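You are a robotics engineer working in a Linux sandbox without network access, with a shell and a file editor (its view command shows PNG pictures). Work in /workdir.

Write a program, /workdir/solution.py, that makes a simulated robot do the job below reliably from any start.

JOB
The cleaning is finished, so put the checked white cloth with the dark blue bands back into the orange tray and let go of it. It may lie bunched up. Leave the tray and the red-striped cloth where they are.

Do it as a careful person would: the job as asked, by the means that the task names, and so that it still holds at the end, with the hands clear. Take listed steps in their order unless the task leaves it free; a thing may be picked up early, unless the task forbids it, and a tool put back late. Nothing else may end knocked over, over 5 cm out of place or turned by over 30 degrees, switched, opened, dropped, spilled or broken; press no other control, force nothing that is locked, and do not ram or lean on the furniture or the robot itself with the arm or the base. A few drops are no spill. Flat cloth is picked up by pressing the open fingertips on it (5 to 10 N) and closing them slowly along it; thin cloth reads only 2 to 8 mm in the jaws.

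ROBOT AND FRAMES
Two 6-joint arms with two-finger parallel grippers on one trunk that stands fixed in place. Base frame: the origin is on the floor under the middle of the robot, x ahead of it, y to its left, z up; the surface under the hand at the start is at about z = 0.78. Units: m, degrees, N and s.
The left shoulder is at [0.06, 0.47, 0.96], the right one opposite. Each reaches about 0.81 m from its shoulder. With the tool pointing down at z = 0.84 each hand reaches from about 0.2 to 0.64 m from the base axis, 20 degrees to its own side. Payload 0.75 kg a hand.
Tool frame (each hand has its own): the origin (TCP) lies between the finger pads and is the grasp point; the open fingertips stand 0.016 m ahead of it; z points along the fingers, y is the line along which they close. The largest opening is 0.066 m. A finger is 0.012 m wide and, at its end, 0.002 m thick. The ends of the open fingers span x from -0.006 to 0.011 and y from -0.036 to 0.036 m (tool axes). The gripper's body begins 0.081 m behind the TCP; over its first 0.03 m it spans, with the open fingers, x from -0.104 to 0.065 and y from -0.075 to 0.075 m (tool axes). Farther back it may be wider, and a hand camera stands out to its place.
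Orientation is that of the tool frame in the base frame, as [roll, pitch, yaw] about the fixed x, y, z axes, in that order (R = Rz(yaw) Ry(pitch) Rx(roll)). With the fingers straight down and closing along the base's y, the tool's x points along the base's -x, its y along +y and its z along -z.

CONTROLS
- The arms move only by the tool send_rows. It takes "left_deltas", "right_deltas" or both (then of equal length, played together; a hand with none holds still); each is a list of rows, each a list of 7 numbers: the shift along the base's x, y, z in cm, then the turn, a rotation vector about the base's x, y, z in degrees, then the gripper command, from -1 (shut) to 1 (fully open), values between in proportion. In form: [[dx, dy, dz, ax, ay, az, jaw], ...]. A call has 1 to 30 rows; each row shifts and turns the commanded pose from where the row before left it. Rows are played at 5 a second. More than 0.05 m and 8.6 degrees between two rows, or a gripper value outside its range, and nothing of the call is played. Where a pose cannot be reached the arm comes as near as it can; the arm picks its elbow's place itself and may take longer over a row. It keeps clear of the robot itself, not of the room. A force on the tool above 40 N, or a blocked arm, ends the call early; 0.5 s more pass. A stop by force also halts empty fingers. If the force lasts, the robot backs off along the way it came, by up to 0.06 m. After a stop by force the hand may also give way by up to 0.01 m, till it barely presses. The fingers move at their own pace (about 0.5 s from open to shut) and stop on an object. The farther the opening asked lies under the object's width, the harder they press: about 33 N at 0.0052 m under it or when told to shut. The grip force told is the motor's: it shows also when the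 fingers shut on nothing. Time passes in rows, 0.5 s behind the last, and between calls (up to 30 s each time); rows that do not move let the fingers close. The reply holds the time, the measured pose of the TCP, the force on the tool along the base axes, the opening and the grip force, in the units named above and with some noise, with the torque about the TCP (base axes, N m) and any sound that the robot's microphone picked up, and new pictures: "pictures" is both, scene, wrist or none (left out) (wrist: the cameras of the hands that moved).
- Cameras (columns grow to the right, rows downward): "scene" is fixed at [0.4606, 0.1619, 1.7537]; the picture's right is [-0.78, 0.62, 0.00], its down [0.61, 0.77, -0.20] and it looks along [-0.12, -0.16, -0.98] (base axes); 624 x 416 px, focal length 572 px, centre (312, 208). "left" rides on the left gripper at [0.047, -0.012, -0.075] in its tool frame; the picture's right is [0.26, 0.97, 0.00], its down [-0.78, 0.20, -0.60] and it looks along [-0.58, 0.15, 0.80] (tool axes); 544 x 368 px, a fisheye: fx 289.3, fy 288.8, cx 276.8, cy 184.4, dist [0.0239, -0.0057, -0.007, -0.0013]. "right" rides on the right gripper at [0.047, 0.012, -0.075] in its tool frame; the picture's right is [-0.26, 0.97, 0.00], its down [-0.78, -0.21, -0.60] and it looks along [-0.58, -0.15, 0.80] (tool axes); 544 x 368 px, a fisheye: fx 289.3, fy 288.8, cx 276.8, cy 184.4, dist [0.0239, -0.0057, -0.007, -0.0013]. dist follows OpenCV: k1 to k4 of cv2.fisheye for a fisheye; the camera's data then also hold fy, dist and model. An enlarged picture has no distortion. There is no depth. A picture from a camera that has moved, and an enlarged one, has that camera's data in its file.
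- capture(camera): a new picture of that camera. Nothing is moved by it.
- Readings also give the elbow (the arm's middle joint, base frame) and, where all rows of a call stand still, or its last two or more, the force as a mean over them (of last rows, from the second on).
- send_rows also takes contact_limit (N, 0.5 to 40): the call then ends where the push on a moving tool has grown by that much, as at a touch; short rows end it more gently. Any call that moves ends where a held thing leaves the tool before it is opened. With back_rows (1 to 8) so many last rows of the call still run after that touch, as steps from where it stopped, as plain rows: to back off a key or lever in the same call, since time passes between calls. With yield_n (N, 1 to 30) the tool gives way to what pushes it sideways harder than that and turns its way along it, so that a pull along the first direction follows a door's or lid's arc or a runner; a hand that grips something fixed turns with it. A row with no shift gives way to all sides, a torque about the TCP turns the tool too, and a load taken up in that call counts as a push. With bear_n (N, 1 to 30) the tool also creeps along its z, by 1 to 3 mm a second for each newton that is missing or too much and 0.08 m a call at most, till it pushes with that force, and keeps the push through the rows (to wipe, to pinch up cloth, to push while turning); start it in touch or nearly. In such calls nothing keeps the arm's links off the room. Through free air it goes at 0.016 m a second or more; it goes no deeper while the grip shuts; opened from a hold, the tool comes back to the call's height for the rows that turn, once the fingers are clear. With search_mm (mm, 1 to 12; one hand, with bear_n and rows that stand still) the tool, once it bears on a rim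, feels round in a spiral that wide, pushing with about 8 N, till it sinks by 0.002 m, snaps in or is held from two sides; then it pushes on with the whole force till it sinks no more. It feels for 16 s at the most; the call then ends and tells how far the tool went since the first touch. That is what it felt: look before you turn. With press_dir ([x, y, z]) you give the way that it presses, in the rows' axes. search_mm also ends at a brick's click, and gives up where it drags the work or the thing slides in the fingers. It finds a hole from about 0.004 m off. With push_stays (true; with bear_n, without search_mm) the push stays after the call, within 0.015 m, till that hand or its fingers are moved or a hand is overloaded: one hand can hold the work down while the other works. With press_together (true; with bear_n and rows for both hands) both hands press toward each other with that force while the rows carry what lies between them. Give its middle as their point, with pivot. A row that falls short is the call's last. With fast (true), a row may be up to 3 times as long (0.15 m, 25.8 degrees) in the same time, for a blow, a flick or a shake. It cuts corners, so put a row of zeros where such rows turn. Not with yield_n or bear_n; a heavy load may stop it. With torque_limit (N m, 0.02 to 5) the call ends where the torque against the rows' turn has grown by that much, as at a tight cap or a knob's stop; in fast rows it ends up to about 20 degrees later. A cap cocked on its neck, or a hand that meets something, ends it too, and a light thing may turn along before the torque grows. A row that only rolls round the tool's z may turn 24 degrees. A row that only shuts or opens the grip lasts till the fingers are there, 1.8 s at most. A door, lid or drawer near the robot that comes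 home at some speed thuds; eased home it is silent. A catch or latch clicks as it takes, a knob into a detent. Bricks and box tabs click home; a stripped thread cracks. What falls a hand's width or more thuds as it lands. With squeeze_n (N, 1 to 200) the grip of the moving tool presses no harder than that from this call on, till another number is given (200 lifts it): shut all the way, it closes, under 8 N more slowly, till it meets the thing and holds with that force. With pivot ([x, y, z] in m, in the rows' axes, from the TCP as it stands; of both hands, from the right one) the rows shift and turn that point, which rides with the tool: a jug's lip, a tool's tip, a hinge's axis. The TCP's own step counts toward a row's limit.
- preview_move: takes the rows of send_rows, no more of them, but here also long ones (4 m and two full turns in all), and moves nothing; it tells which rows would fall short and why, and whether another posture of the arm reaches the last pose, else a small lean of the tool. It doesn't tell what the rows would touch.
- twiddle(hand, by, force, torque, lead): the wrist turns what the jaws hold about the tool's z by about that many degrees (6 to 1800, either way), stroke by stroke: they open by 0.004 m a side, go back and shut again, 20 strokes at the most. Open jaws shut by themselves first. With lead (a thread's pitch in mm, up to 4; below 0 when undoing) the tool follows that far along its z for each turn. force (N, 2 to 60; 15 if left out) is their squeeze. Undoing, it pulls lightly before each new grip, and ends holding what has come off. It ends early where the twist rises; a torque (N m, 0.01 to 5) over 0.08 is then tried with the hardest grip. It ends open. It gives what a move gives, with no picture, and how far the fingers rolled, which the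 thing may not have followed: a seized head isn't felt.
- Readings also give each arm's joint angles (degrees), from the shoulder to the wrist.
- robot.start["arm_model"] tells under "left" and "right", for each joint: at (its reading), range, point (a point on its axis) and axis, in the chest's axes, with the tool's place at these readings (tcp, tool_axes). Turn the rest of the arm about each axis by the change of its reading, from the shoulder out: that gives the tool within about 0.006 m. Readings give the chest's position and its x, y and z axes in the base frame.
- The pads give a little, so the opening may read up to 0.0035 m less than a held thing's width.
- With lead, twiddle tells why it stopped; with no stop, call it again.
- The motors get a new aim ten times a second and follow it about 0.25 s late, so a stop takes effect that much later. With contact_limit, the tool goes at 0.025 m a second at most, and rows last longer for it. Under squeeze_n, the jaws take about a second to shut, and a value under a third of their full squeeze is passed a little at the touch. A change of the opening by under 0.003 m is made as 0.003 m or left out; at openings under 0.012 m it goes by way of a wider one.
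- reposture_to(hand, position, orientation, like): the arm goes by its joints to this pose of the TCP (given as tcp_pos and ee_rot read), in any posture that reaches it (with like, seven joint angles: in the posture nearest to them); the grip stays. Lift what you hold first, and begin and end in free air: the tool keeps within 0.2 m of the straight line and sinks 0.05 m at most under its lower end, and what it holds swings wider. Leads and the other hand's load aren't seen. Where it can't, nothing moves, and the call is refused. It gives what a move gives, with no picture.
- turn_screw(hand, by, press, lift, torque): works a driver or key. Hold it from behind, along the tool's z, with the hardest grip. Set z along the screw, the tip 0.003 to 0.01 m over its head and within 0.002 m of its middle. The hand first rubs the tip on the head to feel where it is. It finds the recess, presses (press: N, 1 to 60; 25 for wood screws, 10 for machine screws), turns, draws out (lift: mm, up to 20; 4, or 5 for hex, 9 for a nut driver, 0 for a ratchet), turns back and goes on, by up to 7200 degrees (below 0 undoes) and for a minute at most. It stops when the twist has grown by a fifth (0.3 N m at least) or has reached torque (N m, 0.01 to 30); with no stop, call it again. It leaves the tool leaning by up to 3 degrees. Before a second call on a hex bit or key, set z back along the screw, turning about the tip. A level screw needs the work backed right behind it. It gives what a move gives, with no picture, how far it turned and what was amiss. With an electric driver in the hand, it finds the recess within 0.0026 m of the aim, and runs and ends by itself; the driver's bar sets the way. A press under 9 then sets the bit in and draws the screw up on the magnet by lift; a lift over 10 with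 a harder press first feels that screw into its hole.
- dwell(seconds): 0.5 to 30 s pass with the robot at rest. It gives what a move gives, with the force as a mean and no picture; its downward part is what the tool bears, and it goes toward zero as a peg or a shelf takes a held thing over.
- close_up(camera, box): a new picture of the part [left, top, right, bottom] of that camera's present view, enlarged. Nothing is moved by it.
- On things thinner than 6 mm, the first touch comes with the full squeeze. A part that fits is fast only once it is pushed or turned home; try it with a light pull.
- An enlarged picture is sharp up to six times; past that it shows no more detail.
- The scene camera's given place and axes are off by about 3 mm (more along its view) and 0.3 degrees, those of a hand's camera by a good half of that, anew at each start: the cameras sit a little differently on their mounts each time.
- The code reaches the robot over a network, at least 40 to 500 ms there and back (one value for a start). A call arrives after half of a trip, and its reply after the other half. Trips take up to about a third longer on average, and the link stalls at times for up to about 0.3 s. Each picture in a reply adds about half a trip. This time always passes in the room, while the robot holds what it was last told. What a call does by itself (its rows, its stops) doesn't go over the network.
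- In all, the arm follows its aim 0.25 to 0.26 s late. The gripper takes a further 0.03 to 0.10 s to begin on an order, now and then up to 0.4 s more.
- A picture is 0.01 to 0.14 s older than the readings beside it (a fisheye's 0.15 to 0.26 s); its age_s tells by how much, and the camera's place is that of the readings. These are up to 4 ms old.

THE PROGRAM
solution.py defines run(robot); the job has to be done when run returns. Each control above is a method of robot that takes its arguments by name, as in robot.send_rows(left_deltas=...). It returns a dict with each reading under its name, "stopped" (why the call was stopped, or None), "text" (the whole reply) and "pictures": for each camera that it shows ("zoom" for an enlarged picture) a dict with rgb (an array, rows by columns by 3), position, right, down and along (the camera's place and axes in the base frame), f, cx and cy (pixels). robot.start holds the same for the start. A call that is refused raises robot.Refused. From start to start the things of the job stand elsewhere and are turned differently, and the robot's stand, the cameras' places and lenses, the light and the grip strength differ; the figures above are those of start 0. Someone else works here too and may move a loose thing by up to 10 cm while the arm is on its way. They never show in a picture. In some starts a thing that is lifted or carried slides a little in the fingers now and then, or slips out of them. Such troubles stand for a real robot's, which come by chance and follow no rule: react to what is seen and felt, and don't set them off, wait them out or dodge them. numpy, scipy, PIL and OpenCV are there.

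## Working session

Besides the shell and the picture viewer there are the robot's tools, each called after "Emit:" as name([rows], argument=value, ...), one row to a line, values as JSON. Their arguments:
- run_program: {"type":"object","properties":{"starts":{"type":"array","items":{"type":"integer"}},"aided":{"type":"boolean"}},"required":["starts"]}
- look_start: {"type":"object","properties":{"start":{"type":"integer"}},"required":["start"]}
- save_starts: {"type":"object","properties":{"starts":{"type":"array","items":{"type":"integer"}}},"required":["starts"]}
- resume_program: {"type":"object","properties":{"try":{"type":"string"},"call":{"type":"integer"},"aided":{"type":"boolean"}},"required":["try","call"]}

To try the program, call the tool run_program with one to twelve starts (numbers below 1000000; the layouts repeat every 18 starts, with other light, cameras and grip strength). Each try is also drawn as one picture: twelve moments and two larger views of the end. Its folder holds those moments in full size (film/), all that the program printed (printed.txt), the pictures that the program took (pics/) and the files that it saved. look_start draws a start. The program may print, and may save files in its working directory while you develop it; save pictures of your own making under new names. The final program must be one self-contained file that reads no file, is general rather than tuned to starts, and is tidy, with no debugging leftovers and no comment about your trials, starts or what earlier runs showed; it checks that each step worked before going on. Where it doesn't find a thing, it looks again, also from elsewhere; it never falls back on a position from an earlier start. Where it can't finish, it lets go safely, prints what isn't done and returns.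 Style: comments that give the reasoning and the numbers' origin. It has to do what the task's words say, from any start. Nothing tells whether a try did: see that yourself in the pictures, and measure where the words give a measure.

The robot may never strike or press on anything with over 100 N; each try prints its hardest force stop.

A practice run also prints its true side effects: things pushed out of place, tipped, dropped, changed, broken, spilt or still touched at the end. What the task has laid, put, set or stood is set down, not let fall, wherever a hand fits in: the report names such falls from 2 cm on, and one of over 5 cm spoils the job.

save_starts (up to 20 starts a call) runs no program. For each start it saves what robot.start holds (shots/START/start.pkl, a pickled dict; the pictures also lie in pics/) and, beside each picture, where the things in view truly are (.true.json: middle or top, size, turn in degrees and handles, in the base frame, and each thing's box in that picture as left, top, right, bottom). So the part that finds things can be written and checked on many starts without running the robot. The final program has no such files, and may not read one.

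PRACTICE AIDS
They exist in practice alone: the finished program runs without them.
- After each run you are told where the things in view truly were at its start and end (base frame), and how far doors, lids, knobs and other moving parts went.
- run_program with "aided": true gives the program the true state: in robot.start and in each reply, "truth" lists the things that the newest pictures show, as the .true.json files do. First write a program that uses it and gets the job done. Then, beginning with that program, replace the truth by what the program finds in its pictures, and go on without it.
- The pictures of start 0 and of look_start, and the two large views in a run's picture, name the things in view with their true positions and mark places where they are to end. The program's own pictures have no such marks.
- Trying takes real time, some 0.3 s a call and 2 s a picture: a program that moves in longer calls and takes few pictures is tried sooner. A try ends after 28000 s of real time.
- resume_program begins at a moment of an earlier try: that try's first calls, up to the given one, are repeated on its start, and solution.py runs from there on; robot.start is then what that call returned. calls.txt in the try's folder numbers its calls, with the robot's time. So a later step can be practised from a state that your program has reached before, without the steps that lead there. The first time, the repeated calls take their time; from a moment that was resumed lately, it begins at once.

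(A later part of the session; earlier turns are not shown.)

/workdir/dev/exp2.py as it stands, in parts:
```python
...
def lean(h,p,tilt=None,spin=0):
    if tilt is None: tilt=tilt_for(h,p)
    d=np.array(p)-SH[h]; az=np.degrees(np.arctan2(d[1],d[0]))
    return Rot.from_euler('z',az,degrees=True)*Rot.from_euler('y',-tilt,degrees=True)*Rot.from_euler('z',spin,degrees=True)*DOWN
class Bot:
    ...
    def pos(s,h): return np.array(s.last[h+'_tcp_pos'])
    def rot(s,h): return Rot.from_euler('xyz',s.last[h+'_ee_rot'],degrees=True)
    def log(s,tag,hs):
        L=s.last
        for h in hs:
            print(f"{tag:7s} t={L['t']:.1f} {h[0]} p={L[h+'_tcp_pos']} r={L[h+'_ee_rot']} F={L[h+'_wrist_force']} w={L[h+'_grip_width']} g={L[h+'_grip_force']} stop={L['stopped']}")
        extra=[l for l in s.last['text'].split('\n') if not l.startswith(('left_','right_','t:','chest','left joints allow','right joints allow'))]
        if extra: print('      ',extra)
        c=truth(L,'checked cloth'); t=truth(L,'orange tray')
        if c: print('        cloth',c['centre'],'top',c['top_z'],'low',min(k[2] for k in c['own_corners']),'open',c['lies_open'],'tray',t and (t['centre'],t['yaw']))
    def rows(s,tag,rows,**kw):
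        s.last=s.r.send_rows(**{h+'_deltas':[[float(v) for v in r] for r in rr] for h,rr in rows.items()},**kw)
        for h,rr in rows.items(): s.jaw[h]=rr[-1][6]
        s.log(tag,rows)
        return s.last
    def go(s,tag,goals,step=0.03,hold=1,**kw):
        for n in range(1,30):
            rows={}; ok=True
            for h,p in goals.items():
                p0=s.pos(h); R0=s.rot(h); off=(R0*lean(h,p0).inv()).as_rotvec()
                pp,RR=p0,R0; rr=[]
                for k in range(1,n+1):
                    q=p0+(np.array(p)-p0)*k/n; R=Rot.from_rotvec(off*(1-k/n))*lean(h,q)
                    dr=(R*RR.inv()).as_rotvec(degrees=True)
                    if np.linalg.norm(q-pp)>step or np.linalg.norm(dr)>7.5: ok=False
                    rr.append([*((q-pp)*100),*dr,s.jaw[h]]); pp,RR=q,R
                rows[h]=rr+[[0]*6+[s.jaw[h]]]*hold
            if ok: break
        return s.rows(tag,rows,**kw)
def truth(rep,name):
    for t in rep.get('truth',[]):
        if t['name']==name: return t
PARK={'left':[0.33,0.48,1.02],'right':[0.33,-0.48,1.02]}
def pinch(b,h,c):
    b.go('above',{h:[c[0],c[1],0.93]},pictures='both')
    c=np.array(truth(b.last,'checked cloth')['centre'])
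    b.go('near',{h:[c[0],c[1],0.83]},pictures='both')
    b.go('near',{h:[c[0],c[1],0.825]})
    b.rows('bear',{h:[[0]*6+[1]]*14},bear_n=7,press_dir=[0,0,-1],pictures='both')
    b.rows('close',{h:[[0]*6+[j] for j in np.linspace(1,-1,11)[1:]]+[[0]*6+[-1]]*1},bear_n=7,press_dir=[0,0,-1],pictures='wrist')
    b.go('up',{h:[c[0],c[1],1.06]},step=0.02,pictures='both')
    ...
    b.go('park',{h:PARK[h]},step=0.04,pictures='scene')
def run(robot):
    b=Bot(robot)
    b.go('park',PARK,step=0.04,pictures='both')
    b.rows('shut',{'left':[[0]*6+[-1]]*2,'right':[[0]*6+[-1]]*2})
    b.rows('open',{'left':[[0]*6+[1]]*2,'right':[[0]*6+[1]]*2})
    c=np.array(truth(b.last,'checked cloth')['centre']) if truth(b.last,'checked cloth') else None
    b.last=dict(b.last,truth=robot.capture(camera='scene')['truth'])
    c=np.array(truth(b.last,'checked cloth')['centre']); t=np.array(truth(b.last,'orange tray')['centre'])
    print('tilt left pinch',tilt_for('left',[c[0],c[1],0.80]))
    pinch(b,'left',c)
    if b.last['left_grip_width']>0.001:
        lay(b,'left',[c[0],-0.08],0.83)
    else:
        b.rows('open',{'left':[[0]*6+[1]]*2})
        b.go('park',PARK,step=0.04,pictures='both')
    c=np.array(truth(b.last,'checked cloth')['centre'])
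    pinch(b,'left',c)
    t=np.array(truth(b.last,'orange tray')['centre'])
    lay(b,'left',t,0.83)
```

View /workdir/dev/s.png

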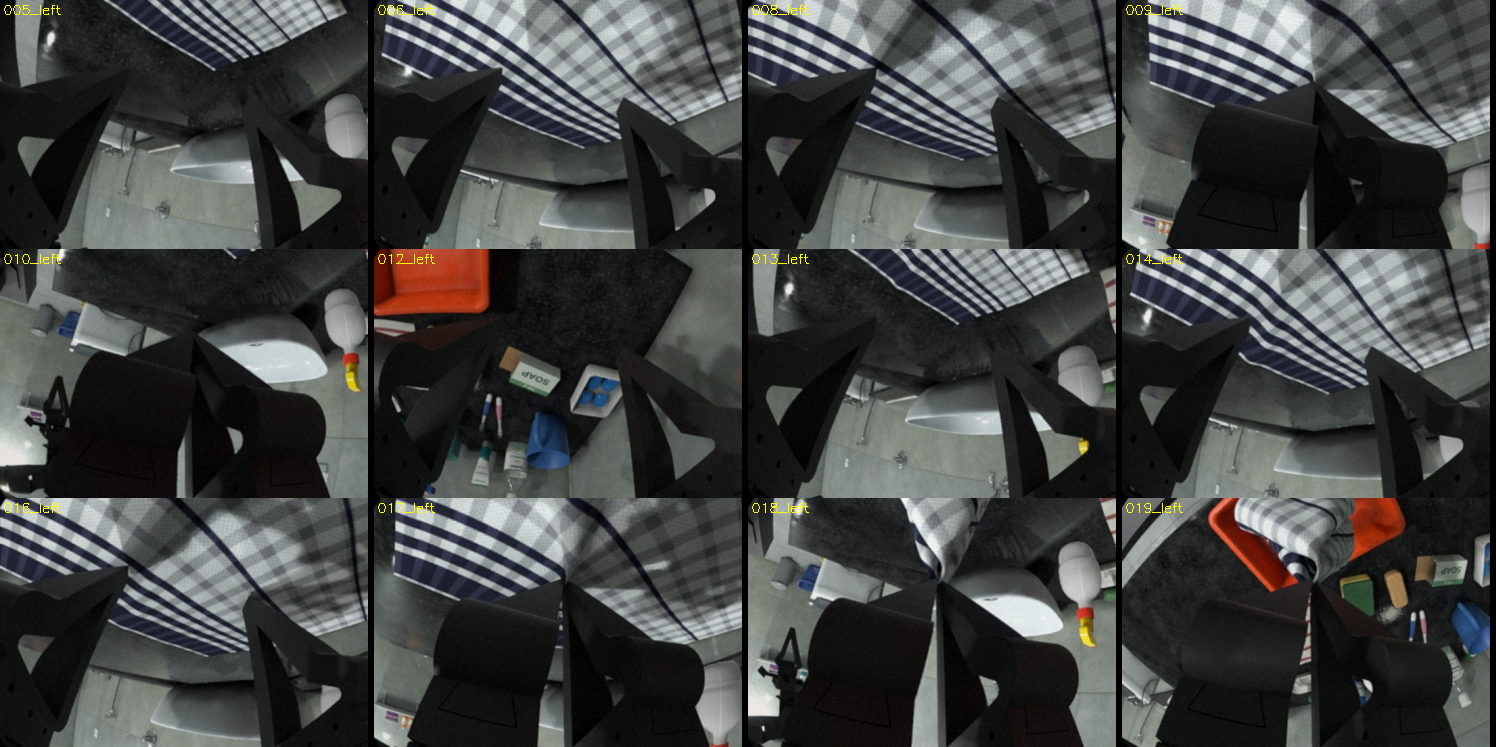

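```bash
cd /workdir; python3 - <<'E'
src=open('dev/exp2.py').read()
head=src[:src.index('def pinch(')]
head=head.replace("def log(s,tag,hs):","def log(s,tag,hs):\n        print=lambda *a: LOG.write(' '.join(map(str,a))+'\\n') and LOG.flush()")
head=head.replace("DOWN = ","LOG=open('log.txt','w')\nDOWN = ",1)
head=head.replace("def go(s,tag,goals,step=0.03,hold=1,**kw):","def go(s,tag,goals,step=0.03,hold=1,extra=Rot.identity(),**kw):")
head=head.replace("off=(R0*lean(h,p0).inv()).as_rotvec()","off=(R0*(lean(h,p0)*extra).inv()).as_rotvec()").replace("*lean(h,q)\n","*lean(h,q)*extra\n")
open('dev/head.py','w').write(head)
open('dev/exp3.py','w').write(head+'''
def run(robot):
    b=Bot(robot); h='right'
    b.go('park',PARK,step=0.04,pictures='both')
    c0=np.array(truth(b.last,'checked cloth')['centre'])
    b.go('above',{h:[c0[0],c0[1],0.93]},pictures='both')
    out=open('res.txt','w')
    for name,roll,spin,kw in [('0',0,0,{}),('+3',3,0,{}),('-3',-3,0,{}),('yield',0,0,dict(yield_n=1)),('F10',0,0,dict(bear_n=10)),('spin45',0,-45,{})]:
        c=np.array(truth(b.last,'checked cloth')['centre'])
        ex=Rot.from_euler('z',spin,degrees=True)*Rot.from_euler('x',roll,degrees=True)
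        b.go('near',{h:[c[0],c[1],0.83]},extra=ex)
        b.go('near',{h:[c[0],c[1],0.825]},extra=ex,pictures='wrist')
        k=dict(bear_n=7); k.update(kw)
        b.rows('bear',{h:[[0]*6+[1]]*14},pictures='wrist',**k)
        c1=np.array(truth(b.last,'checked cloth')['centre']); F=b.last[h+'_wrist_force'];T=b.rot(h).inv().apply(b.last[h+'_wrist_torque']); z=b.pos(h)[2]
        y=b.rot(h).apply([0,1,0])
        b.rows('close',{h:[[0]*6+[j] for j in np.linspace(1,-1,11)[1:]]+[[0]*6+[-1]]*1},pictures='wrist',**k)
        t=truth(b.last,'checked cloth'); y2=b.rot(h).apply([0,1,0])
        out.write(f"{name:7s} z={z:.4f} Fz={F[2]:.1f} Tx={T[0]:.2f} yz={np.degrees(y[2]):.1f}->{np.degrees(y2[2]):.1f} shift={1000*(np.array(t['centre'])-c1)@y:.0f} top={t['top_z']} w={b.last[h+'_grip_width']} g={b.last[h+'_grip_force']}\\n"); out.flush()
        b.rows('open',{h:[[0]*6+[j] for j in np.linspace(-1,1,7)[1:]]},bear_n=7)
        b.go('up',{h:[c[0],c[1],0.89]},extra=ex,pictures='wrist')
''')
E
cp dev/exp3.py solution.py
```

```text
(no output)
```

Emit:
run_program(starts=[16,9,1,3,7,10], aided=true)

```text
start 16: the program ran to its end; ended at 115 s after 38 calls; force stops 0; side effects: none; picture: runs/004_start16/film.png
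truly, at the start (base frame, m): checked cloth middle [0.372, -0.112, 0.781], its own corners [[0.253, -0.007, 0.781], [0.248, -0.206, 0.781], [0.486, -0.212, 0.781], [0.491, -0.013, 0.781]], 100% lying open; tray top [0.339, 0.243, 0.784], turned 100.0 degrees; orange tray middle [0.339, 0.243, 0.809], turned 100.0 degrees; yellow spray head middle [0.721, -0.062, 0.88], turned -170.0 degrees; water sprayer middle [0.705, -0.065, 0.851], turned -170.0 degrees; sponge middle [0.55, 0.27, 0.796]; red-striped cloth middle [0.615, 0.115, 0.781], its own corners [[0.504, 0.204, 0.782], [0.516, 0.011, 0.782], [0.725, 0.03, 0.781], [0.712, 0.22, 0.782]], 97% lying open; nail brush middle [0.56, 0.36, 0.797], turned 5.0 degrees
truly, at the end (base frame, m): checked cloth middle [0.37, -0.119, 0.784], its own corners [[0.282, -0.011, 0.781], [0.254, -0.208, 0.781], [0.479, -0.205, 0.781], [0.447, -0.009, 0.781]], 86% lying open; tray top [0.339, 0.243, 0.784], turned 100.0 degrees; orange tray middle [0.339, 0.243, 0.809], turned 100.0 degrees; empty soap carton middle [0.556, 0.484, 0.797], turned -104.0 degrees; nail brush middle [0.56, 0.36, 0.797], turned 5.0 degrees; water sprayer middle [0.705, -0.065, 0.851], turned -170.0 degrees; laundry capsule middle [0.541, 0.633, 0.794], turned 4.0 degrees; red-striped cloth middle [0.615, 0.115, 0.781], its own corners [[0.504, 0.204, 0.782], [0.516, 0.011, 0.782], [0.725, 0.03, 0.781], [0.712, 0.22, 0.782]], 97% lying open; yellow spray head middle [0.721, -0.062, 0.88], turned -170.0 degrees; laundry capsule middle [0.539, 0.676, 0.794], turned -2.0 degrees; capsule box middle [0.57, 0.655, 0.8], turned -90.0 degrees; sponge middle [0.55, 0.27, 0.796]; laundry capsule middle [0.601, 0.634, 0.794], turned -4.0 degrees; laundry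 capsule middle [0.6, 0.677, 0.794], turned 3.0 degrees; top counter drawer middle [0.454, 0.465, 0.63], slid to 0.0 (shut 0.0, open 0.42)
truly, parts that move: top counter drawer slides from 0 (shut) to 420 (open) mm: 0 at the start, 0 to 0 on the way, 0 at the end; left cupboard door turns from 0 (shut) to 100 (open) degrees: 0 at the start, 0 to 0 on the way, 0 at the end

start 9: the program ran to its end; ended at 119 s after 38 calls; force stops 0; side effects: none; picture: runs/004_start9/film.png
truly, at the start (base frame, m): checked cloth middle [0.422, -0.112, 0.781], its own corners [[0.303, -0.007, 0.781], [0.298, -0.206, 0.781], [0.536, -0.212, 0.781], [0.541, -0.013, 0.781]], 100% lying open; tray top [0.369, 0.254, 0.784], turned -89.0 degrees; orange tray middle [0.369, 0.254, 0.809], turned -89.0 degrees; sponge middle [0.6, 0.27, 0.796]; nail brush middle [0.61, 0.36, 0.797], turned 5.0 degrees; red-striped cloth middle [0.665, 0.115, 0.781], its own corners [[0.554, 0.204, 0.782], [0.566, 0.011, 0.782], [0.775, 0.03, 0.781], [0.762, 0.22, 0.782]], 97% lying open; empty soap carton middle [0.606, 0.484, 0.797], turned -104.0 degrees; yellow spray head middle [0.771, -0.062, 0.88], turned -170.0 degrees; bathroom cleaner trigger middle [0.793, 0.304, 1.005], turned to -0.0 degrees (shut 0.0, open 20.0); water sprayer middle [0.755, -0.065, 0.851], turned -170.0 degrees; red trigger middle [0.794, -0.058, 0.924], turned to -0.0 degrees (shut 0.0, open 20.0); bathroom cleaner middle [0.805, 0.27, 0.915], turned -70.0 degrees
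truly, at the end (base frame, m): checked cloth middle [0.402, -0.13, 0.783], its own corners [[0.288, -0.033, 0.781], [0.292, -0.232, 0.781], [0.513, -0.22, 0.781], [0.498, -0.022, 0.781]], 92% lying open; tray top [0.369, 0.254, 0.784], turned -89.0 degrees; orange tray middle [0.369, 0.254, 0.809], turned -89.0 degrees; empty soap carton middle [0.606, 0.484, 0.797], turned -104.0 degrees; water sprayer middle [0.755, -0.065, 0.851], turned -170.0 degrees; red-striped cloth middle [0.665, 0.115, 0.781], its own corners [[0.554, 0.204, 0.782], [0.566, 0.011, 0.782], [0.775, 0.03, 0.781], [0.762, 0.22, 0.782]], 97% lying open; nail brush middle [0.61, 0.36, 0.797], turned 5.0 degrees; laundry capsule middle [0.591, 0.633, 0.794], turned 4.0 degrees; yellow spray head middle [0.771, -0.062, 0.88], turned -170.0 degrees; laundry capsule middle [0.589, 0.676, 0.794], turned -2.0 degrees; red trigger middle [0.794, -0.058, 0.924], turned to -0.0 degrees (shut 0.0, open 20.0); sponge middle [0.6, 0.27, 0.796]; capsule box middle [0.62, 0.655, 0.8], turned -90.0 degrees; laundry capsule middle [0.651, 0.634, 0.794], turned -4.0 degrees; top counter drawer middle [0.504, 0.465, 0.63], slid to 0.0 (shut 0.0, open 0.42); laundry capsule middle [0.65, 0.677, 0.794], turned 3.0 degrees
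truly, parts that move: bathroom cleaner trigger turns from 0 (shut) to 20 (open) degrees: -0 at the start, -0 to -0 on the way, -0 at the end; red trigger turns from 0 (shut) to 20 (open) degrees: -0 at the start, -0 to -0 on the way, -0 at the end; top counter drawer slides from 0 (shut) to 420 (open) mm: 0 at the start, 0 to 0 on the way, 0 at the end; left cupboard door turns from 0 (shut) to 100 (open) degrees: 0 at the start, 0 to 0 on the way, 0 at the end

start 1: the program ran to its end; ended at 113 s after 38 calls; force stops 0; side effects: none; picture: runs/004_start1/film.png
truly, at the start (base frame, m): checked cloth middle [0.372, -0.162, 0.781], its own corners [[0.253, -0.057, 0.781], [0.248, -0.256, 0.781], [0.486, -0.262, 0.781], [0.491, -0.063, 0.781]], 100% lying open; tray top [0.342, 0.173, 0.784], turned 82.0 degrees; orange tray middle [0.342, 0.173, 0.809], turned 82.0 degrees; sponge middle [0.55, 0.22, 0.796]; nail brush middle [0.56, 0.31, 0.797], turned 5.0 degrees; yellow spray head middle [0.721, -0.112, 0.88], turned -170.0 degrees; red-striped cloth middle [0.615, 0.065, 0.781], its own corners [[0.504, 0.154, 0.782], [0.515, -0.039, 0.782], [0.725, -0.02, 0.781], [0.712, 0.17, 0.782]], 97% lying open; water sprayer middle [0.705, -0.115, 0.851], turned -170.0 degrees; red trigger middle [0.744, -0.108, 0.924], turned to -0.0 degrees (shut 0.0, open 20.0); bathroom cleaner trigger middle [0.743, 0.254, 1.005], turned to -0.0 degrees (shut 0.0, open 20.0); empty soap carton middle [0.556, 0.434, 0.797], turned -104.0 degrees
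truly, at the end (base frame, m): checked cloth middle [0.359, -0.176, 0.781], its own corners [[0.237, -0.078, 0.781], [0.242, -0.277, 0.781], [0.478, -0.267, 0.781], [0.465, -0.069, 0.781]], 100% lying open; tray top [0.342, 0.173, 0.784], turned 82.0 degrees; empty soap carton middle [0.556, 0.434, 0.797], turned -104.0 degrees; laundry capsule middle [0.541, 0.583, 0.794], turned 4.0 degrees; laundry capsule middle [0.539, 0.626, 0.794], turned -2.0 degrees; capsule box middle [0.57, 0.605, 0.8], turned -90.0 degrees; water sprayer middle [0.705, -0.115, 0.851], turned -170.0 degrees; nail brush middle [0.56, 0.31, 0.797], turned 5.0 degrees; orange tray middle [0.342, 0.173, 0.809], turned 82.0 degrees; laundry capsule middle [0.601, 0.584, 0.794], turned -4.0 degrees; red-striped cloth middle [0.615, 0.065, 0.781], its own corners [[0.504, 0.154, 0.782], [0.515, -0.039, 0.782], [0.725, -0.02, 0.781], [0.712, 0.17, 0.782]], 97% lying open; yellow spray head middle [0.721, -0.112, 0.88], turned -170.0 degrees; laundry capsule middle [0.6, 0.627, 0.794], turned 3.0 degrees; red trigger middle [0.744, -0.108, 0.924], turned to -0.0 degrees (shut 0.0, open 20.0); sponge middle [0.55, 0.22, 0.796]; top counter drawer middle [0.454, 0.415, 0.63], slid to 0.0 (shut 0.0, open 0.42)
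truly, parts that move: red trigger turns from 0 (shut) to 20 (open) degrees: -0 at the start, -0 to -0 on the way, -0 at the end; bathroom cleaner trigger turns from 0 (shut) to 20 (open) degrees: -0 at the start, -0 to -0 on the way, -0 at the end; top counter drawer slides from 0 (shut) to 420 (open) mm: 0 at the start, 0 to 0 on the way, 0 at the end; left cupboard door turns from 0 (shut) to 100 (open) degrees: 0 at the start, 0 to 0 on the way, 0 at the end

start 3: the program ran to its end; ended at 116 s after 38 calls; force stops 0; side effects: none; picture: runs/004_start3/film.png
truly, at the start (base frame, m): checked cloth middle [0.373, -0.162, 0.781], its own corners [[0.253, -0.057, 0.781], [0.248, -0.256, 0.781], [0.486, -0.262, 0.781], [0.491, -0.063, 0.781]], 100% lying open; tray top [0.348, 0.14, 0.784], turned 84.0 degrees; orange tray middle [0.348, 0.14, 0.809], turned 84.0 degrees; sponge middle [0.55, 0.22, 0.796]; nail brush middle [0.56, 0.31, 0.797], turned 5.0 degrees; red-striped cloth middle [0.615, 0.065, 0.781], its own corners [[0.504, 0.154, 0.782], [0.516, -0.039, 0.782], [0.725, -0.02, 0.781], [0.712, 0.17, 0.782]], 97% lying open; bathroom cleaner trigger middle [0.742, 0.254, 1.005], turned to -0.0 degrees (shut 0.0, open 20.0); empty soap carton middle [0.556, 0.434, 0.797], turned -104.0 degrees; yellow spray head middle [0.721, -0.112, 0.88], turned -170.0 degrees; bathroom cleaner middle [0.755, 0.22, 0.915], turned -70.0 degrees; water sprayer middle [0.705, -0.115, 0.851], turned -170.0 degrees
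truly, at the end (base frame, m): checked cloth middle [0.374, -0.17, 0.783], its own corners [[0.248, -0.082, 0.781], [0.273, -0.28, 0.781], [0.487, -0.258, 0.781], [0.475, -0.059, 0.781]], 95% lying open; tray top [0.348, 0.14, 0.784], turned 84.0 degrees; orange tray middle [0.348, 0.14, 0.809], turned 84.0 degrees; empty soap carton middle [0.556, 0.434, 0.797], turned -104.0 degrees; laundry capsule middle [0.541, 0.583, 0.794], turned 4.0 degrees; laundry capsule middle [0.539, 0.626, 0.794], turned -2.0 degrees; water sprayer middle [0.705, -0.115, 0.851], turned -170.0 degrees; red-striped cloth middle [0.615, 0.065, 0.781], its own corners [[0.504, 0.154, 0.782], [0.516, -0.039, 0.782], [0.725, -0.02, 0.781], [0.712, 0.17, 0.782]], 97% lying open; capsule box middle [0.57, 0.605, 0.8], turned -90.0 degrees; yellow spray head middle [0.721, -0.112, 0.88], turned -170.0 degrees; nail brush middle [0.56, 0.31, 0.797], turned 5.0 degrees; laundry capsule middle [0.601, 0.584, 0.794], turned -4.0 degrees; laundry capsule middle [0.6, 0.627, 0.794], turned 3.0 degrees; sponge middle [0.55, 0.22, 0.796]; top counter drawer middle [0.454, 0.415, 0.63], slid to 0.0 (shut 0.0, open 0.42)
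truly, parts that move: bathroom cleaner trigger turns from 0 (shut) to 20 (open) degrees: -0 at the start, -0 to -0 on the way, -0 at the end; top counter drawer slides from 0 (shut) to 420 (open) mm: 0 at the start, 0 to 0 on the way, 0 at the end

start 7: the program ran to its end; ended at 119 s after 38 calls; force stops 0; side effects: none; picture: runs/004_start7/film.png
truly, at the start (base frame, m): checked cloth middle [0.423, -0.162, 0.781], its own corners [[0.303, -0.057, 0.781], [0.298, -0.256, 0.781], [0.536, -0.262, 0.781], [0.541, -0.063, 0.781]], 100% lying open; tray top [0.384, 0.118, 0.784], turned -83.0 degrees; orange tray middle [0.384, 0.118, 0.809], turned -83.0 degrees; sponge middle [0.6, 0.22, 0.796]; nail brush middle [0.61, 0.31, 0.797], turned 5.0 degrees
truly, at the end (base frame, m): checked cloth middle [0.407, -0.174, 0.781], its own corners [[0.275, -0.088, 0.781], [0.299, -0.285, 0.781], [0.534, -0.255, 0.781], [0.507, -0.058, 0.781]], 100% lying open; tray top [0.384, 0.118, 0.784], turned -83.0 degrees; orange tray middle [0.384, 0.118, 0.809], turned -83.0 degrees; water sprayer middle [0.755, -0.115, 0.851], turned -170.0 degrees; laundry capsule middle [0.591, 0.583, 0.794], turned 4.0 degrees; empty soap carton middle [0.606, 0.434, 0.797], turned -104.0 degrees; red-striped cloth middle [0.665, 0.065, 0.781], its own corners [[0.554, 0.154, 0.782], [0.566, -0.039, 0.782], [0.775, -0.02, 0.781], [0.762, 0.17, 0.782]], 97% lying open; laundry capsule middle [0.589, 0.626, 0.794], turned -2.0 degrees; yellow spray head middle [0.771, -0.112, 0.88], turned -170.0 degrees; capsule box middle [0.62, 0.605, 0.8], turned -90.0 degrees; nail brush middle [0.61, 0.31, 0.797], turned 5.0 degrees; laundry capsule middle [0.651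, 0.584, 0.794], turned -4.0 degrees; laundry capsule middle [0.65, 0.627, 0.794], turned 3.0 degrees; top counter drawer middle [0.504, 0.415, 0.63], slid to 0.0 (shut 0.0, open 0.42); sponge middle [0.6, 0.22, 0.796]
truly, parts that move: top counter drawer slides from 0 (shut) to 420 (open) mm: 0 at the start, 0 to 0 on the way, 0 at the end; left cupboard door turns from 0 (shut) to 100 (open) degrees: 0 at the start, 0 to 0 on the way, 0 at the end

start 10: the program ran to its end; ended at 113 s after 38 calls; force stops 0; side effects: none; picture: runs/004_start10/film.png
truly, at the start (base frame, m): checked cloth middle [0.373, -0.162, 0.781], its own corners [[0.253, -0.057, 0.781], [0.248, -0.256, 0.781], [0.486, -0.262, 0.781], [0.491, -0.063, 0.781]], 100% lying open; tray top [0.34, 0.117, 0.784], turned 74.0 degrees; orange tray middle [0.34, 0.117, 0.809], turned 74.0 degrees; yellow spray head middle [0.721, -0.112, 0.88], turned -170.0 degrees; sponge middle [0.55, 0.22, 0.796]; water sprayer middle [0.705, -0.115, 0.851], turned -170.0 degrees; red-striped cloth middle [0.615, 0.065, 0.781], its own corners [[0.504, 0.154, 0.782], [0.516, -0.039, 0.782], [0.725, -0.02, 0.781], [0.712, 0.17, 0.782]], 97% lying open; nail brush middle [0.56, 0.31, 0.797], turned 5.0 degrees
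truly, at the end (base frame, m): checked cloth middle [0.357, -0.18, 0.782], its own corners [[0.254, -0.075, 0.781], [0.238, -0.273, 0.781], [0.474, -0.266, 0.781], [0.442, -0.069, 0.781]], 92% lying open; tray top [0.34, 0.117, 0.784], turned 74.0 degrees; orange tray middle [0.34, 0.117, 0.809], turned 74.0 degrees; empty soap carton middle [0.556, 0.434, 0.797], turned -104.0 degrees; laundry capsule middle [0.541, 0.583, 0.794], turned 4.0 degrees; laundry capsule middle [0.539, 0.626, 0.794], turned -2.0 degrees; capsule box middle [0.57, 0.605, 0.8], turned -90.0 degrees; water sprayer middle [0.705, -0.115, 0.851], turned -170.0 degrees; nail brush middle [0.56, 0.31, 0.797], turned 5.0 degrees; laundry capsule middle [0.601, 0.584, 0.794], turned -4.0 degrees; red-striped cloth middle [0.615, 0.065, 0.781], its own corners [[0.504, 0.154, 0.782], [0.516, -0.039, 0.782], [0.725, -0.02, 0.781], [0.712, 0.17, 0.782]], 97% lying open; yellow spray head middle [0.721, -0.112, 0.88], turned -170.0 degrees; laundry capsule middle [0.6, 0.627, 0.794], turned 3.0 degrees; sponge middle [0.55, 0.22, 0.796]; top counter drawer middle [0.454, 0.415, 0.63], slid to 0.0 (shut 0.0, open 0.42)
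truly, parts that move: top counter drawer slides from 0 (shut) to 420 (open) mm: 0 at the start, 0 to 0 on the way, 0 at the end
```

```bash
cd /workdir; for d in runs/004*; do echo == $d; cat $(find $d -name res.txt); done
```

```text
== runs/004_start1
0       z=0.7978 Fz=13.7 Tx=-0.34 yz=0.1->-0.1 shift=-16 top=0.804 w=0.0012 g=30.3
+3      z=0.7997 Fz=12.6 Tx=-0.50 yz=-3.1->-3.0 shift=-30 top=0.795 w=0.0 g=13.2
-3      z=0.7988 Fz=13.5 Tx=0.41 yz=3.0->3.1 shift=29 top=0.802 w=0.0 g=26.0
yield   z=0.7983 Fz=11.7 Tx=-0.32 yz=-0.1->0.1 shift=-7 top=0.807 w=0.0069 g=4.5
F10     z=0.7979 Fz=13.4 Tx=-0.46 yz=-0.0->0.2 shift=-6 top=0.807 w=0.0069 g=4.5
spin45  z=0.7975 Fz=14.2 Tx=0.02 yz=-0.6->-0.5 shift=-0 top=0.808 w=0.0058 g=2.8
== runs/004_start10
0       z=0.7978 Fz=15.2 Tx=-0.49 yz=-0.1->-0.1 shift=-4 top=0.818 w=0.0061 g=4.2
+3      z=0.7996 Fz=12.4 Tx=-0.50 yz=-3.0->-3.1 shift=-9 top=0.807 w=0.0067 g=8.5
-3      z=0.7995 Fz=12.5 Tx=0.55 yz=3.2->3.3 shift=5 top=0.815 w=0.0021 g=22.0
yield   z=0.7978 Fz=12.8 Tx=-0.47 yz=-0.2->-0.1 shift=-3 top=0.813 w=0.0021 g=28.1
F10     z=0.7980 Fz=13.0 Tx=-0.33 yz=0.0->-0.0 shift=-1 top=0.811 w=0.0021 g=28.0
spin45  z=0.7978 Fz=12.8 Tx=-0.27 yz=-0.1->-0.4 shift=-0 top=0.818 w=0.0021 g=28.4
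== runs/004_start16
0       z=0.7977 Fz=15.0 Tx=0.04 yz=0.0->-0.2 shift=-3 top=0.813 w=0.0021 g=32.6
+3      z=0.7996 Fz=16.1 Tx=-0.45 yz=-2.9->-2.7 shift=-9 top=0.805 w=0.0067 g=5.2
-3      z=0.7994 Fz=14.2 Tx=0.43 yz=2.8->3.2 shift=3 top=0.812 w=0.0021 g=28.8
yield   z=0.7978 Fz=16.4 Tx=-0.27 yz=-0.1->0.0 shift=-2 top=0.814 w=0.0021 g=32.8
F10     z=0.7977 Fz=13.9 Tx=0.13 yz=-0.0->-0.0 shift=-2 top=0.814 w=0.0021 g=32.4
spin45  z=0.7982 Fz=13.8 Tx=0.01 yz=-0.6->-0.8 shift=2 top=0.812 w=0.0021 g=25.4
== runs/004_start3
0       z=0.7982 Fz=13.5 Tx=-0.40 yz=0.1->0.1 shift=-11 top=0.811 w=0.0018 g=33.3
+3      z=0.7996 Fz=13.1 Tx=-0.46 yz=-2.7->-3.0 shift=-14 top=0.815 w=0.0016 g=33.0
-3      z=0.7991 Fz=12.5 Tx=0.48 yz=2.9->2.9 shift=21 top=0.807 w=0.0 g=26.0
yield   z=0.7982 Fz=12.5 Tx=-0.40 yz=0.1->0.3 shift=-0 top=0.813 w=0.0061 g=9.0
F10     z=0.7981 Fz=13.7 Tx=-0.48 yz=-0.1->-0.2 shift=-5 top=0.811 w=0.0064 g=10.9
spin45  z=0.7982 Fz=11.3 Tx=-0.31 yz=0.0->-0.1 shift=-7 top=0.808 w=0.0021 g=32.5
== runs/004_start7
0       z=0.7978 Fz=13.7 Tx=-0.31 yz=-0.1->0.1 shift=-10 top=0.804 w=0.0018 g=23.3
+3      z=0.7995 Fz=12.5 Tx=-0.38 yz=-3.2->-3.1 shift=-25 top=0.808 w=0.0 g=17.5
-3      z=0.7988 Fz=14.8 Tx=0.41 yz=3.2->3.0 shift=30 top=0.79 w=0.0 g=9.6
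yield   z=0.7979 Fz=13.8 Tx=-0.27 yz=-0.1->0.2 shift=2 top=0.805 w=0.0058 g=4.1
F10     z=0.7979 Fz=17.3 Tx=-0.44 yz=0.0->-0.1 shift=0 top=0.809 w=0.0022 g=22.9
spin45  z=0.7983 Fz=12.2 Tx=-0.39 yz=-0.4->-0.6 shift=-12 top=0.81 w=0.0067 g=7.5
== runs/004_start9
0       z=0.7980 Fz=13.7 Tx=-0.20 yz=-0.2->-0.2 shift=-1 top=0.817 w=0.0058 g=4.7
+3      z=0.8001 Fz=11.7 Tx=-0.26 yz=-3.1->-3.2 shift=-8 top=0.808 w=0.0064 g=3.7
-3      z=0.7999 Fz=14.2 Tx=0.35 yz=3.1->3.0 shift=5 top=0.814 w=0.0067 g=3.3
yield   z=0.7983 Fz=8.0 Tx=-0.02 yz=-0.2->-0.3 shift=-1 top=0.814 w=0.0019 g=32.9
F10     z=0.7983 Fz=16.5 Tx=0.31 yz=0.1->-0.1 shift=0 top=0.81 w=0.0019 g=33.7
spin45  z=0.7989 Fz=11.4 Tx=-0.64 yz=-1.3->-1.5 shift=-7 top=0.813 w=0.0051 g=5.5
```

```bash
cd /workdir; cat > dev/cam.py <<'E'
import json,cv2,numpy as np
def load(f):
    p=json.load(open(f.replace('.png','.json'))); p['rgb']=cv2.imread(f)[:,:,::-1].copy(); return p
def project(pic,P):
    d=np.asarray(P,float)-pic['position']
    x,y,z=(d@np.array(pic[k]) for k in('right','down','along'))
    if pic.get('model')=='fisheye':
        r=np.hypot(x,y)+1e-9; th=np.arctan2(r,z); k=pic['dist']
        s=th*(1+k[0]*th**2+k[1]*th**4+k[2]*th**6+k[3]*th**8)/r
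    else: s=1/np.maximum(z,1e-6)
    return np.stack([pic['f']*x*s+pic['cx'],pic.get('fy',pic['f'])*y*s+pic['cy']],-1)
def top(pic,z=0.781,x=(0.15,0.75),y=(-0.45,0.5),c=0.002):
    X,Y=np.meshgrid(np.arange(x[1],x[0],-c),np.arange(y[1],y[0],-c),indexing='ij')
    uv=project(pic,np.stack([X,Y,np.full_like(X,z)],-1)).astype(np.float32)
    return cv2.remap(pic['rgb'],uv[...,0],uv[...,1],cv2.INTER_LINEAR)
E
cat > dev/chk.py <<'E'
import sys; sys.path.insert(0,'dev')
from cam import *
rows=[]
for s in (16,9,1,7):
    T={t['name']:t for c in('scene','right') for t in json.load(open(f'shots/{s}/pics/000_{c}.true.json'))['things']}
    r=[]
    for n in ('001_scene','000_right','002_right'):
        p=load(f'runs/004_start{s}/pics/{n}.png'); im=top(p)[:,:,::-1].copy()
        for k in T['checked cloth']['own_corners']: cv2.circle(im,(int(round((0.5-k[1])/0.002)),int(round((0.75-k[0])/0.002))),3,(0,255,0),1)
        r.append(im)
    rows.append(np.hstack(r))
cv2.imwrite('dev/s.png',np.vstack(rows))
E
python3 dev/chk.py
```

```text
(no output)
```

View /workdir/dev/s.png

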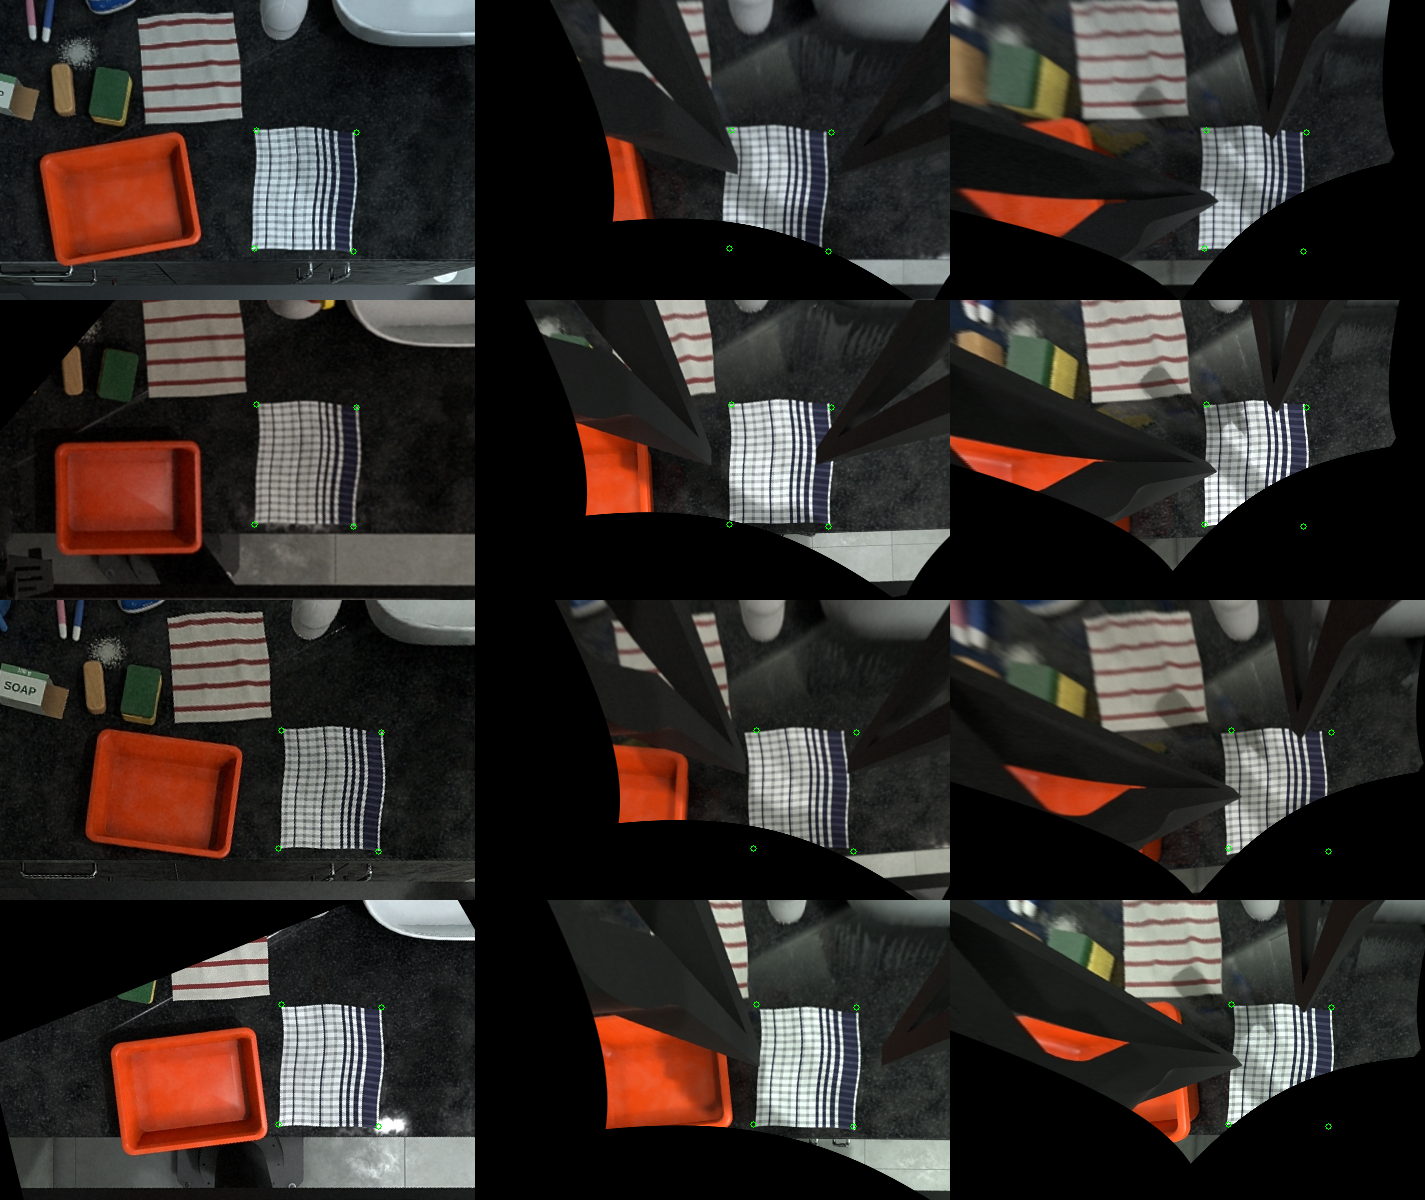

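Emit:
save_starts(starts=[18,19,20,21,22,23,24,25,26,27,28,29,30,31,32,33,34,35])

```text
shots/18: start.pkl, pics/000_scene.true.json, pics/000_right.true.json, pics/000_left.true.json
shots/19: start.pkl, pics/000_scene.true.json, pics/000_right.true.json, pics/000_left.true.json
shots/20: start.pkl, pics/000_scene.true.json, pics/000_right.true.json, pics/000_left.true.json
shots/21: start.pkl, pics/000_scene.true.json, pics/000_right.true.json, pics/000_left.true.json
shots/22: start.pkl, pics/000_scene.true.json, pics/000_right.true.json, pics/000_left.true.json
shots/23: start.pkl, pics/000_scene.true.json, pics/000_right.true.json, pics/000_left.true.json
shots/24: start.pkl, pics/000_scene.true.json, pics/000_right.true.json, pics/000_left.true.json
shots/25: start.pkl, pics/000_scene.true.json, pics/000_right.true.json, pics/000_left.true.json
shots/26: start.pkl, pics/000_scene.true.json, pics/000_right.true.json, pics/000_left.true.json
shots/27: start.pkl, pics/000_scene.true.json, pics/000_right.true.json, pics/000_left.true.json
shots/28: start.pkl, pics/000_scene.true.json, pics/000_right.true.json, pics/000_left.true.json
shots/29: start.pkl, pics/000_scene.true.json, pics/000_right.true.json, pics/000_left.true.json
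shots/30: start.pkl, pics/000_scene.true.json, pics/000_right.true.json, pics/000_left.true.json
shots/31: start.pkl, pics/000_scene.true.json, pics/000_right.true.json, pics/000_left.true.json
shots/32: start.pkl, pics/000_scene.true.json, pics/000_right.true.json, pics/000_left.true.json
shots/33: start.pkl, pics/000_scene.true.json, pics/000_right.true.json, pics/000_left.true.json
shots/34: start.pkl, pics/000_scene.true.json, pics/000_right.true.json, pics/000_left.true.json
shots/35: start.pkl, pics/000_scene.true.json, pics/000_right.true.json, pics/000_left.true.json
```

```bash
cd /workdir; cat > dev/col.py <<'E'
import sys; sys.path.insert(0,'dev')
from cam import *
np.set_printoptions(precision=2,suppress=True)
def samp(p,P):
    uv=np.round(project(p,P)).astype(int); h,w=p['rgb'].shape[:2]
    ok=(uv[:,0]>=0)&(uv[:,0]<w)&(uv[:,1]>=0)&(uv[:,1]<h)
    return p['rgb'][uv[ok,1],uv[ok,0]].astype(float)
def grid(x0,x1,y0,y1,z=0.781):
    X,Y=np.meshgrid(np.arange(x0,x1,0.002),np.arange(y0,y1,0.002)); return np.stack([X.ravel(),Y.ravel(),np.full(X.size,z)],-1)
for s in range(0,36):
  for cam in ['scene']+(['right'] if s%6==0 else []):
    T={t['name']:t for c in('scene','right','left') for t in json.load(open(f'shots/{s}/pics/000_{c}.true.json'))['things']}
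    p=load(f'shots/{s}/pics/000_{cam}.png'); c=T['checked cloth']['centre']
    a=p['rgb'].reshape(-1,3).astype(float); m=(a.max(1)-a.min(1)<0.25*a.max(1))&(a.max(1)>40)&(a.max(1)<240)
    wb=np.median(a[m]/a[m][:,1:2],0)
    nv=samp(p,grid(c[0]-.11,c[0]+.11,c[1]-.095,c[1]-.075))/wb; nv=nv[nv[:,2]>1.25*nv[:,1]]
    wh=samp(p,grid(c[0]-.11,c[0]+.11,c[1]+.0,c[1]+.09))/wb; wh=wh[wh[:,1]>0.7*np.percentile(wh[:,1],95)]
    ct=samp(p,grid(c[0]+.14,c[0]+.2,c[1]-.1,c[1]+.05))/wb
    rd=samp(p,grid(c[0]+.16,c[0]+.3,c[1]+.15,c[1]+.3))/wb
    if not len(rd): rd=np.ones((1,3))
    red=rd[rd[:,0]>1.5*rd[:,1]]; be=rd[(rd[:,0]<1.15*rd[:,1])&(rd[:,1]>70)]
    o=a[(a[:,0]>2*a[:,1])&(a[:,0]>3*a[:,2])&(a[:,0]>80)]/wb
    f=lambda v: np.median(v,0).astype(int) if len(v) else None
    print(s,cam[0],'wb',wb[[0,2]],'navy',f(nv),'wh',f(wh),'ctr',f(ct),'red',f(red),'beige',f(be),'or',f(o))
E
python3 dev/col.py
```

```text
0 s wb [0.98 1.01] navy [36 37 54] wh [179 180 180] ctr [22 23 22] red [85 37 35] beige [147 144 135] or [182  55  23]
0 r wb [0.97 1.01] navy [37 38 55] wh [172 173 173] ctr [27 29 28] red [100  60  58] beige [159 153 145] or [174  51  17]
1 s wb [0.96 0.95] navy [28 29 42] wh [154 153 157] ctr [14 14 13] red [64 29 26] beige [127 123 117] or [159  48  18]
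2 s wb [0.94 1.02] navy [45 47 68] wh [216 215 215] ctr [27 29 29] red [102  44  43] beige [175 170 161] or [223  71  31]
3 s wb [0.97 1.03] navy [38 38 56] wh [187 189 188] ctr [22 23 23] red [93 41 40] beige [158 154 146] or [188  58  24]
4 s wb [0.95 1.02] navy [39 41 59] wh [202 200 202] ctr [25 26 25] red [98 41 41] beige [171 166 157] or [209  65  28]
5 s wb [0.98 1.  ] navy [33 34 50] wh [169 169 169] ctr [20 21 20] red [71 30 29] beige [141 138 130] or [183  56  24]
6 s wb [1.   1.01] navy [32 32 48] wh [166 167 167] ctr [17 18 16] red [73 30 29] beige [132 129 122] or [168  52  21]
6 r wb [0.98 1.  ] navy [49 50 71] wh [230 229 230] ctr [37 39 39] red [124  73  72] beige [197 191 184] or [259  86  37]
7 s wb [0.96 1.  ] navy [45 47 68] wh [220 219 221] ctr [28 29 29] red [113  48  48] beige [190 185 177] or [201  65  28]
8 s wb [0.94 0.99] navy [27 29 43] wh [158 155 156] ctr [19 20 19] red [68 30 28] beige [137 132 124] or [179  53  20]
9 s wb [1.03 0.94] navy [27 27 39] wh [136 136 138] ctr [14 15 14] red [67 29 26] beige [116 111 107] or [136  42  22]
10 s wb [0.98 0.97] navy [41 43 61] wh [174 176 177] ctr [26 27 26] red [100  45  43] beige [171 167 159] or [206  64  24]
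11 s wb [0.92 1.02] navy [41 42 62] wh [194 191 193] ctr [27 28 28] red [103  46  45] beige [174 168 160] or [199  62  26]
12 s wb [0.96 1.01] navy [32 33 49] wh [158 156 158] ctr [18 20 20] red [75 33 32] beige [145 139 133] or [179  55  23]
12 r wb [0.99 1.  ] navy [41 41 59] wh [170 169 169] ctr [32 32 32] red [13  8  7] beige [152 146 140] or [201  61  24]
13 s wb [1.02 1.  ] navy [38 39 56] wh [193 194 195] ctr [23 24 24] red [96 41 40] beige [162 159 151] or [146  43  19]
14 s wb [0.98 1.  ] navy [40 42 61] wh [190 192 193] ctr [24 26 26] red [93 41 40] beige [161 158 149] or [184  56  23]
15 s wb [0.96 1.01] navy [31 32 47] wh [155 157 158] ctr [17 19 19] red [79 36 35] beige [137 134 126] or [167  51  23]
16 s wb [0.9  1.04] navy [33 34 49] wh [184 182 181] ctr [21 22 22] red [80 38 37] beige [148 143 136] or [196  61  25]
17 s wb [1.04 0.98] navy [39 39 57] wh [190 193 194] ctr [23 24 23] red [97 42 41] beige [162 159 150] or [193  60  25]
18 s wb [0.96 1.05] navy [36 36 54] wh [186 188 186] ctr [20 22 22] red [84 34 34] beige [145 142 134] or [172  52  21]
18 r wb [0.94 1.07] navy [45 46 66] wh [190 191 192] ctr [29 31 31] red [99 62 62] beige [162 156 149] or [184  55  23]
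19 s wb [0.96 1.02] navy [34 35 51] wh [167 167 167] ctr [19 20 20] red [75 33 32] beige [135 131 123] or [168  50  21]
20 s wb [0.98 1.03] navy [27 28 42] wh [152 152 152] ctr [16 17 16] red [68 33 32] beige [129 125 117] or [157  47  19]
21 s wb [0.96 1.03] navy [32 33 48] wh [172 172 173] ctr [19 20 20] red [79 32 32] beige [143 137 131] or [170  52  24]
22 s wb [0.98 1.01] navy [29 31 46] wh [157 156 155] ctr [17 18 17] red [70 30 30] beige [125 123 116] or [152  47  21]
23 s wb [0.96 1.01] navy [32 33 49] wh [176 174 176] ctr [22 24 24] red [82 38 37] beige [154 148 141] or [191  58  24]
24 s wb [0.91 1.03] navy [29 30 44] wh [156 155 156] ctr [14 14 14] red [70 34 33] beige [131 126 119] or [162  49  21]
24 r wb [0.92 1.02] navy [46 48 68] wh [232 229 230] ctr [39 40 40] red [134  79  77] beige [212 203 194] or [260  81  35]
25 s wb [1.01 0.94] navy [32 34 49] wh [175 177 179] ctr [19 21 20] red [87 35 33] beige [148 145 137] or [158  51  21]
26 s wb [1.   0.99] navy [28 28 42] wh [154 154 154] ctr [19 19 18] red [67 29 28] beige [126 122 115] or [162  50  22]
27 s wb [0.98 0.99] navy [29 30 45] wh [144 146 147] ctr [17 18 18] red [69 32 30] beige [126 123 116] or [152  47  22]
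28 s wb [1.02 0.94] navy [35 35 51] wh [174 175 177] ctr [20 20 19] red [83 41 38] beige [146 143 135] or [188  57  21]
29 s wb [0.94 1.04] navy [24 25 37] wh [153 153 153] ctr [16 17 18] red [73 32 31] beige [133 129 121] or [162  49  23]
30 s wb [0.99 0.97] navy [35 36 52] wh [173 173 175] ctr [20 21 20] red [82 35 34] beige [140 136 128] or [151  49  21]
30 r wb [0.97 0.99] navy [44 45 65] wh [209 209 211] ctr [36 37 36] red [116  69  67] beige [193 185 177] or [192  60  24]
31 s wb [0.98 1.  ] navy [28 29 43] wh [165 166 168] ctr [16 15 14] red [71 33 32] beige [136 132 125] or [170  51  21]
32 s wb [1.02 1.  ] navy [30 31 46] wh [152 155 156] ctr [16 18 18] red [72 33 32] beige [122 120 113] or [153  46  19]
33 s wb [1.02 0.94] navy [49 51 72] wh [211 215 218] ctr [30 31 30] red [106  49  46] beige [177 173 167] or [201  62  23]
34 s wb [0.97 1.  ] navy [37 38 56] wh [190 191 192] ctr [22 23 23] red [90 40 38] beige [155 151 143] or [176  55  22]
35 s wb [0.94 0.99] navy [30 31 47] wh [155 155 155] ctr [18 19 19] red [73 32 31] beige [133 128 120] or [163  49  21]
```

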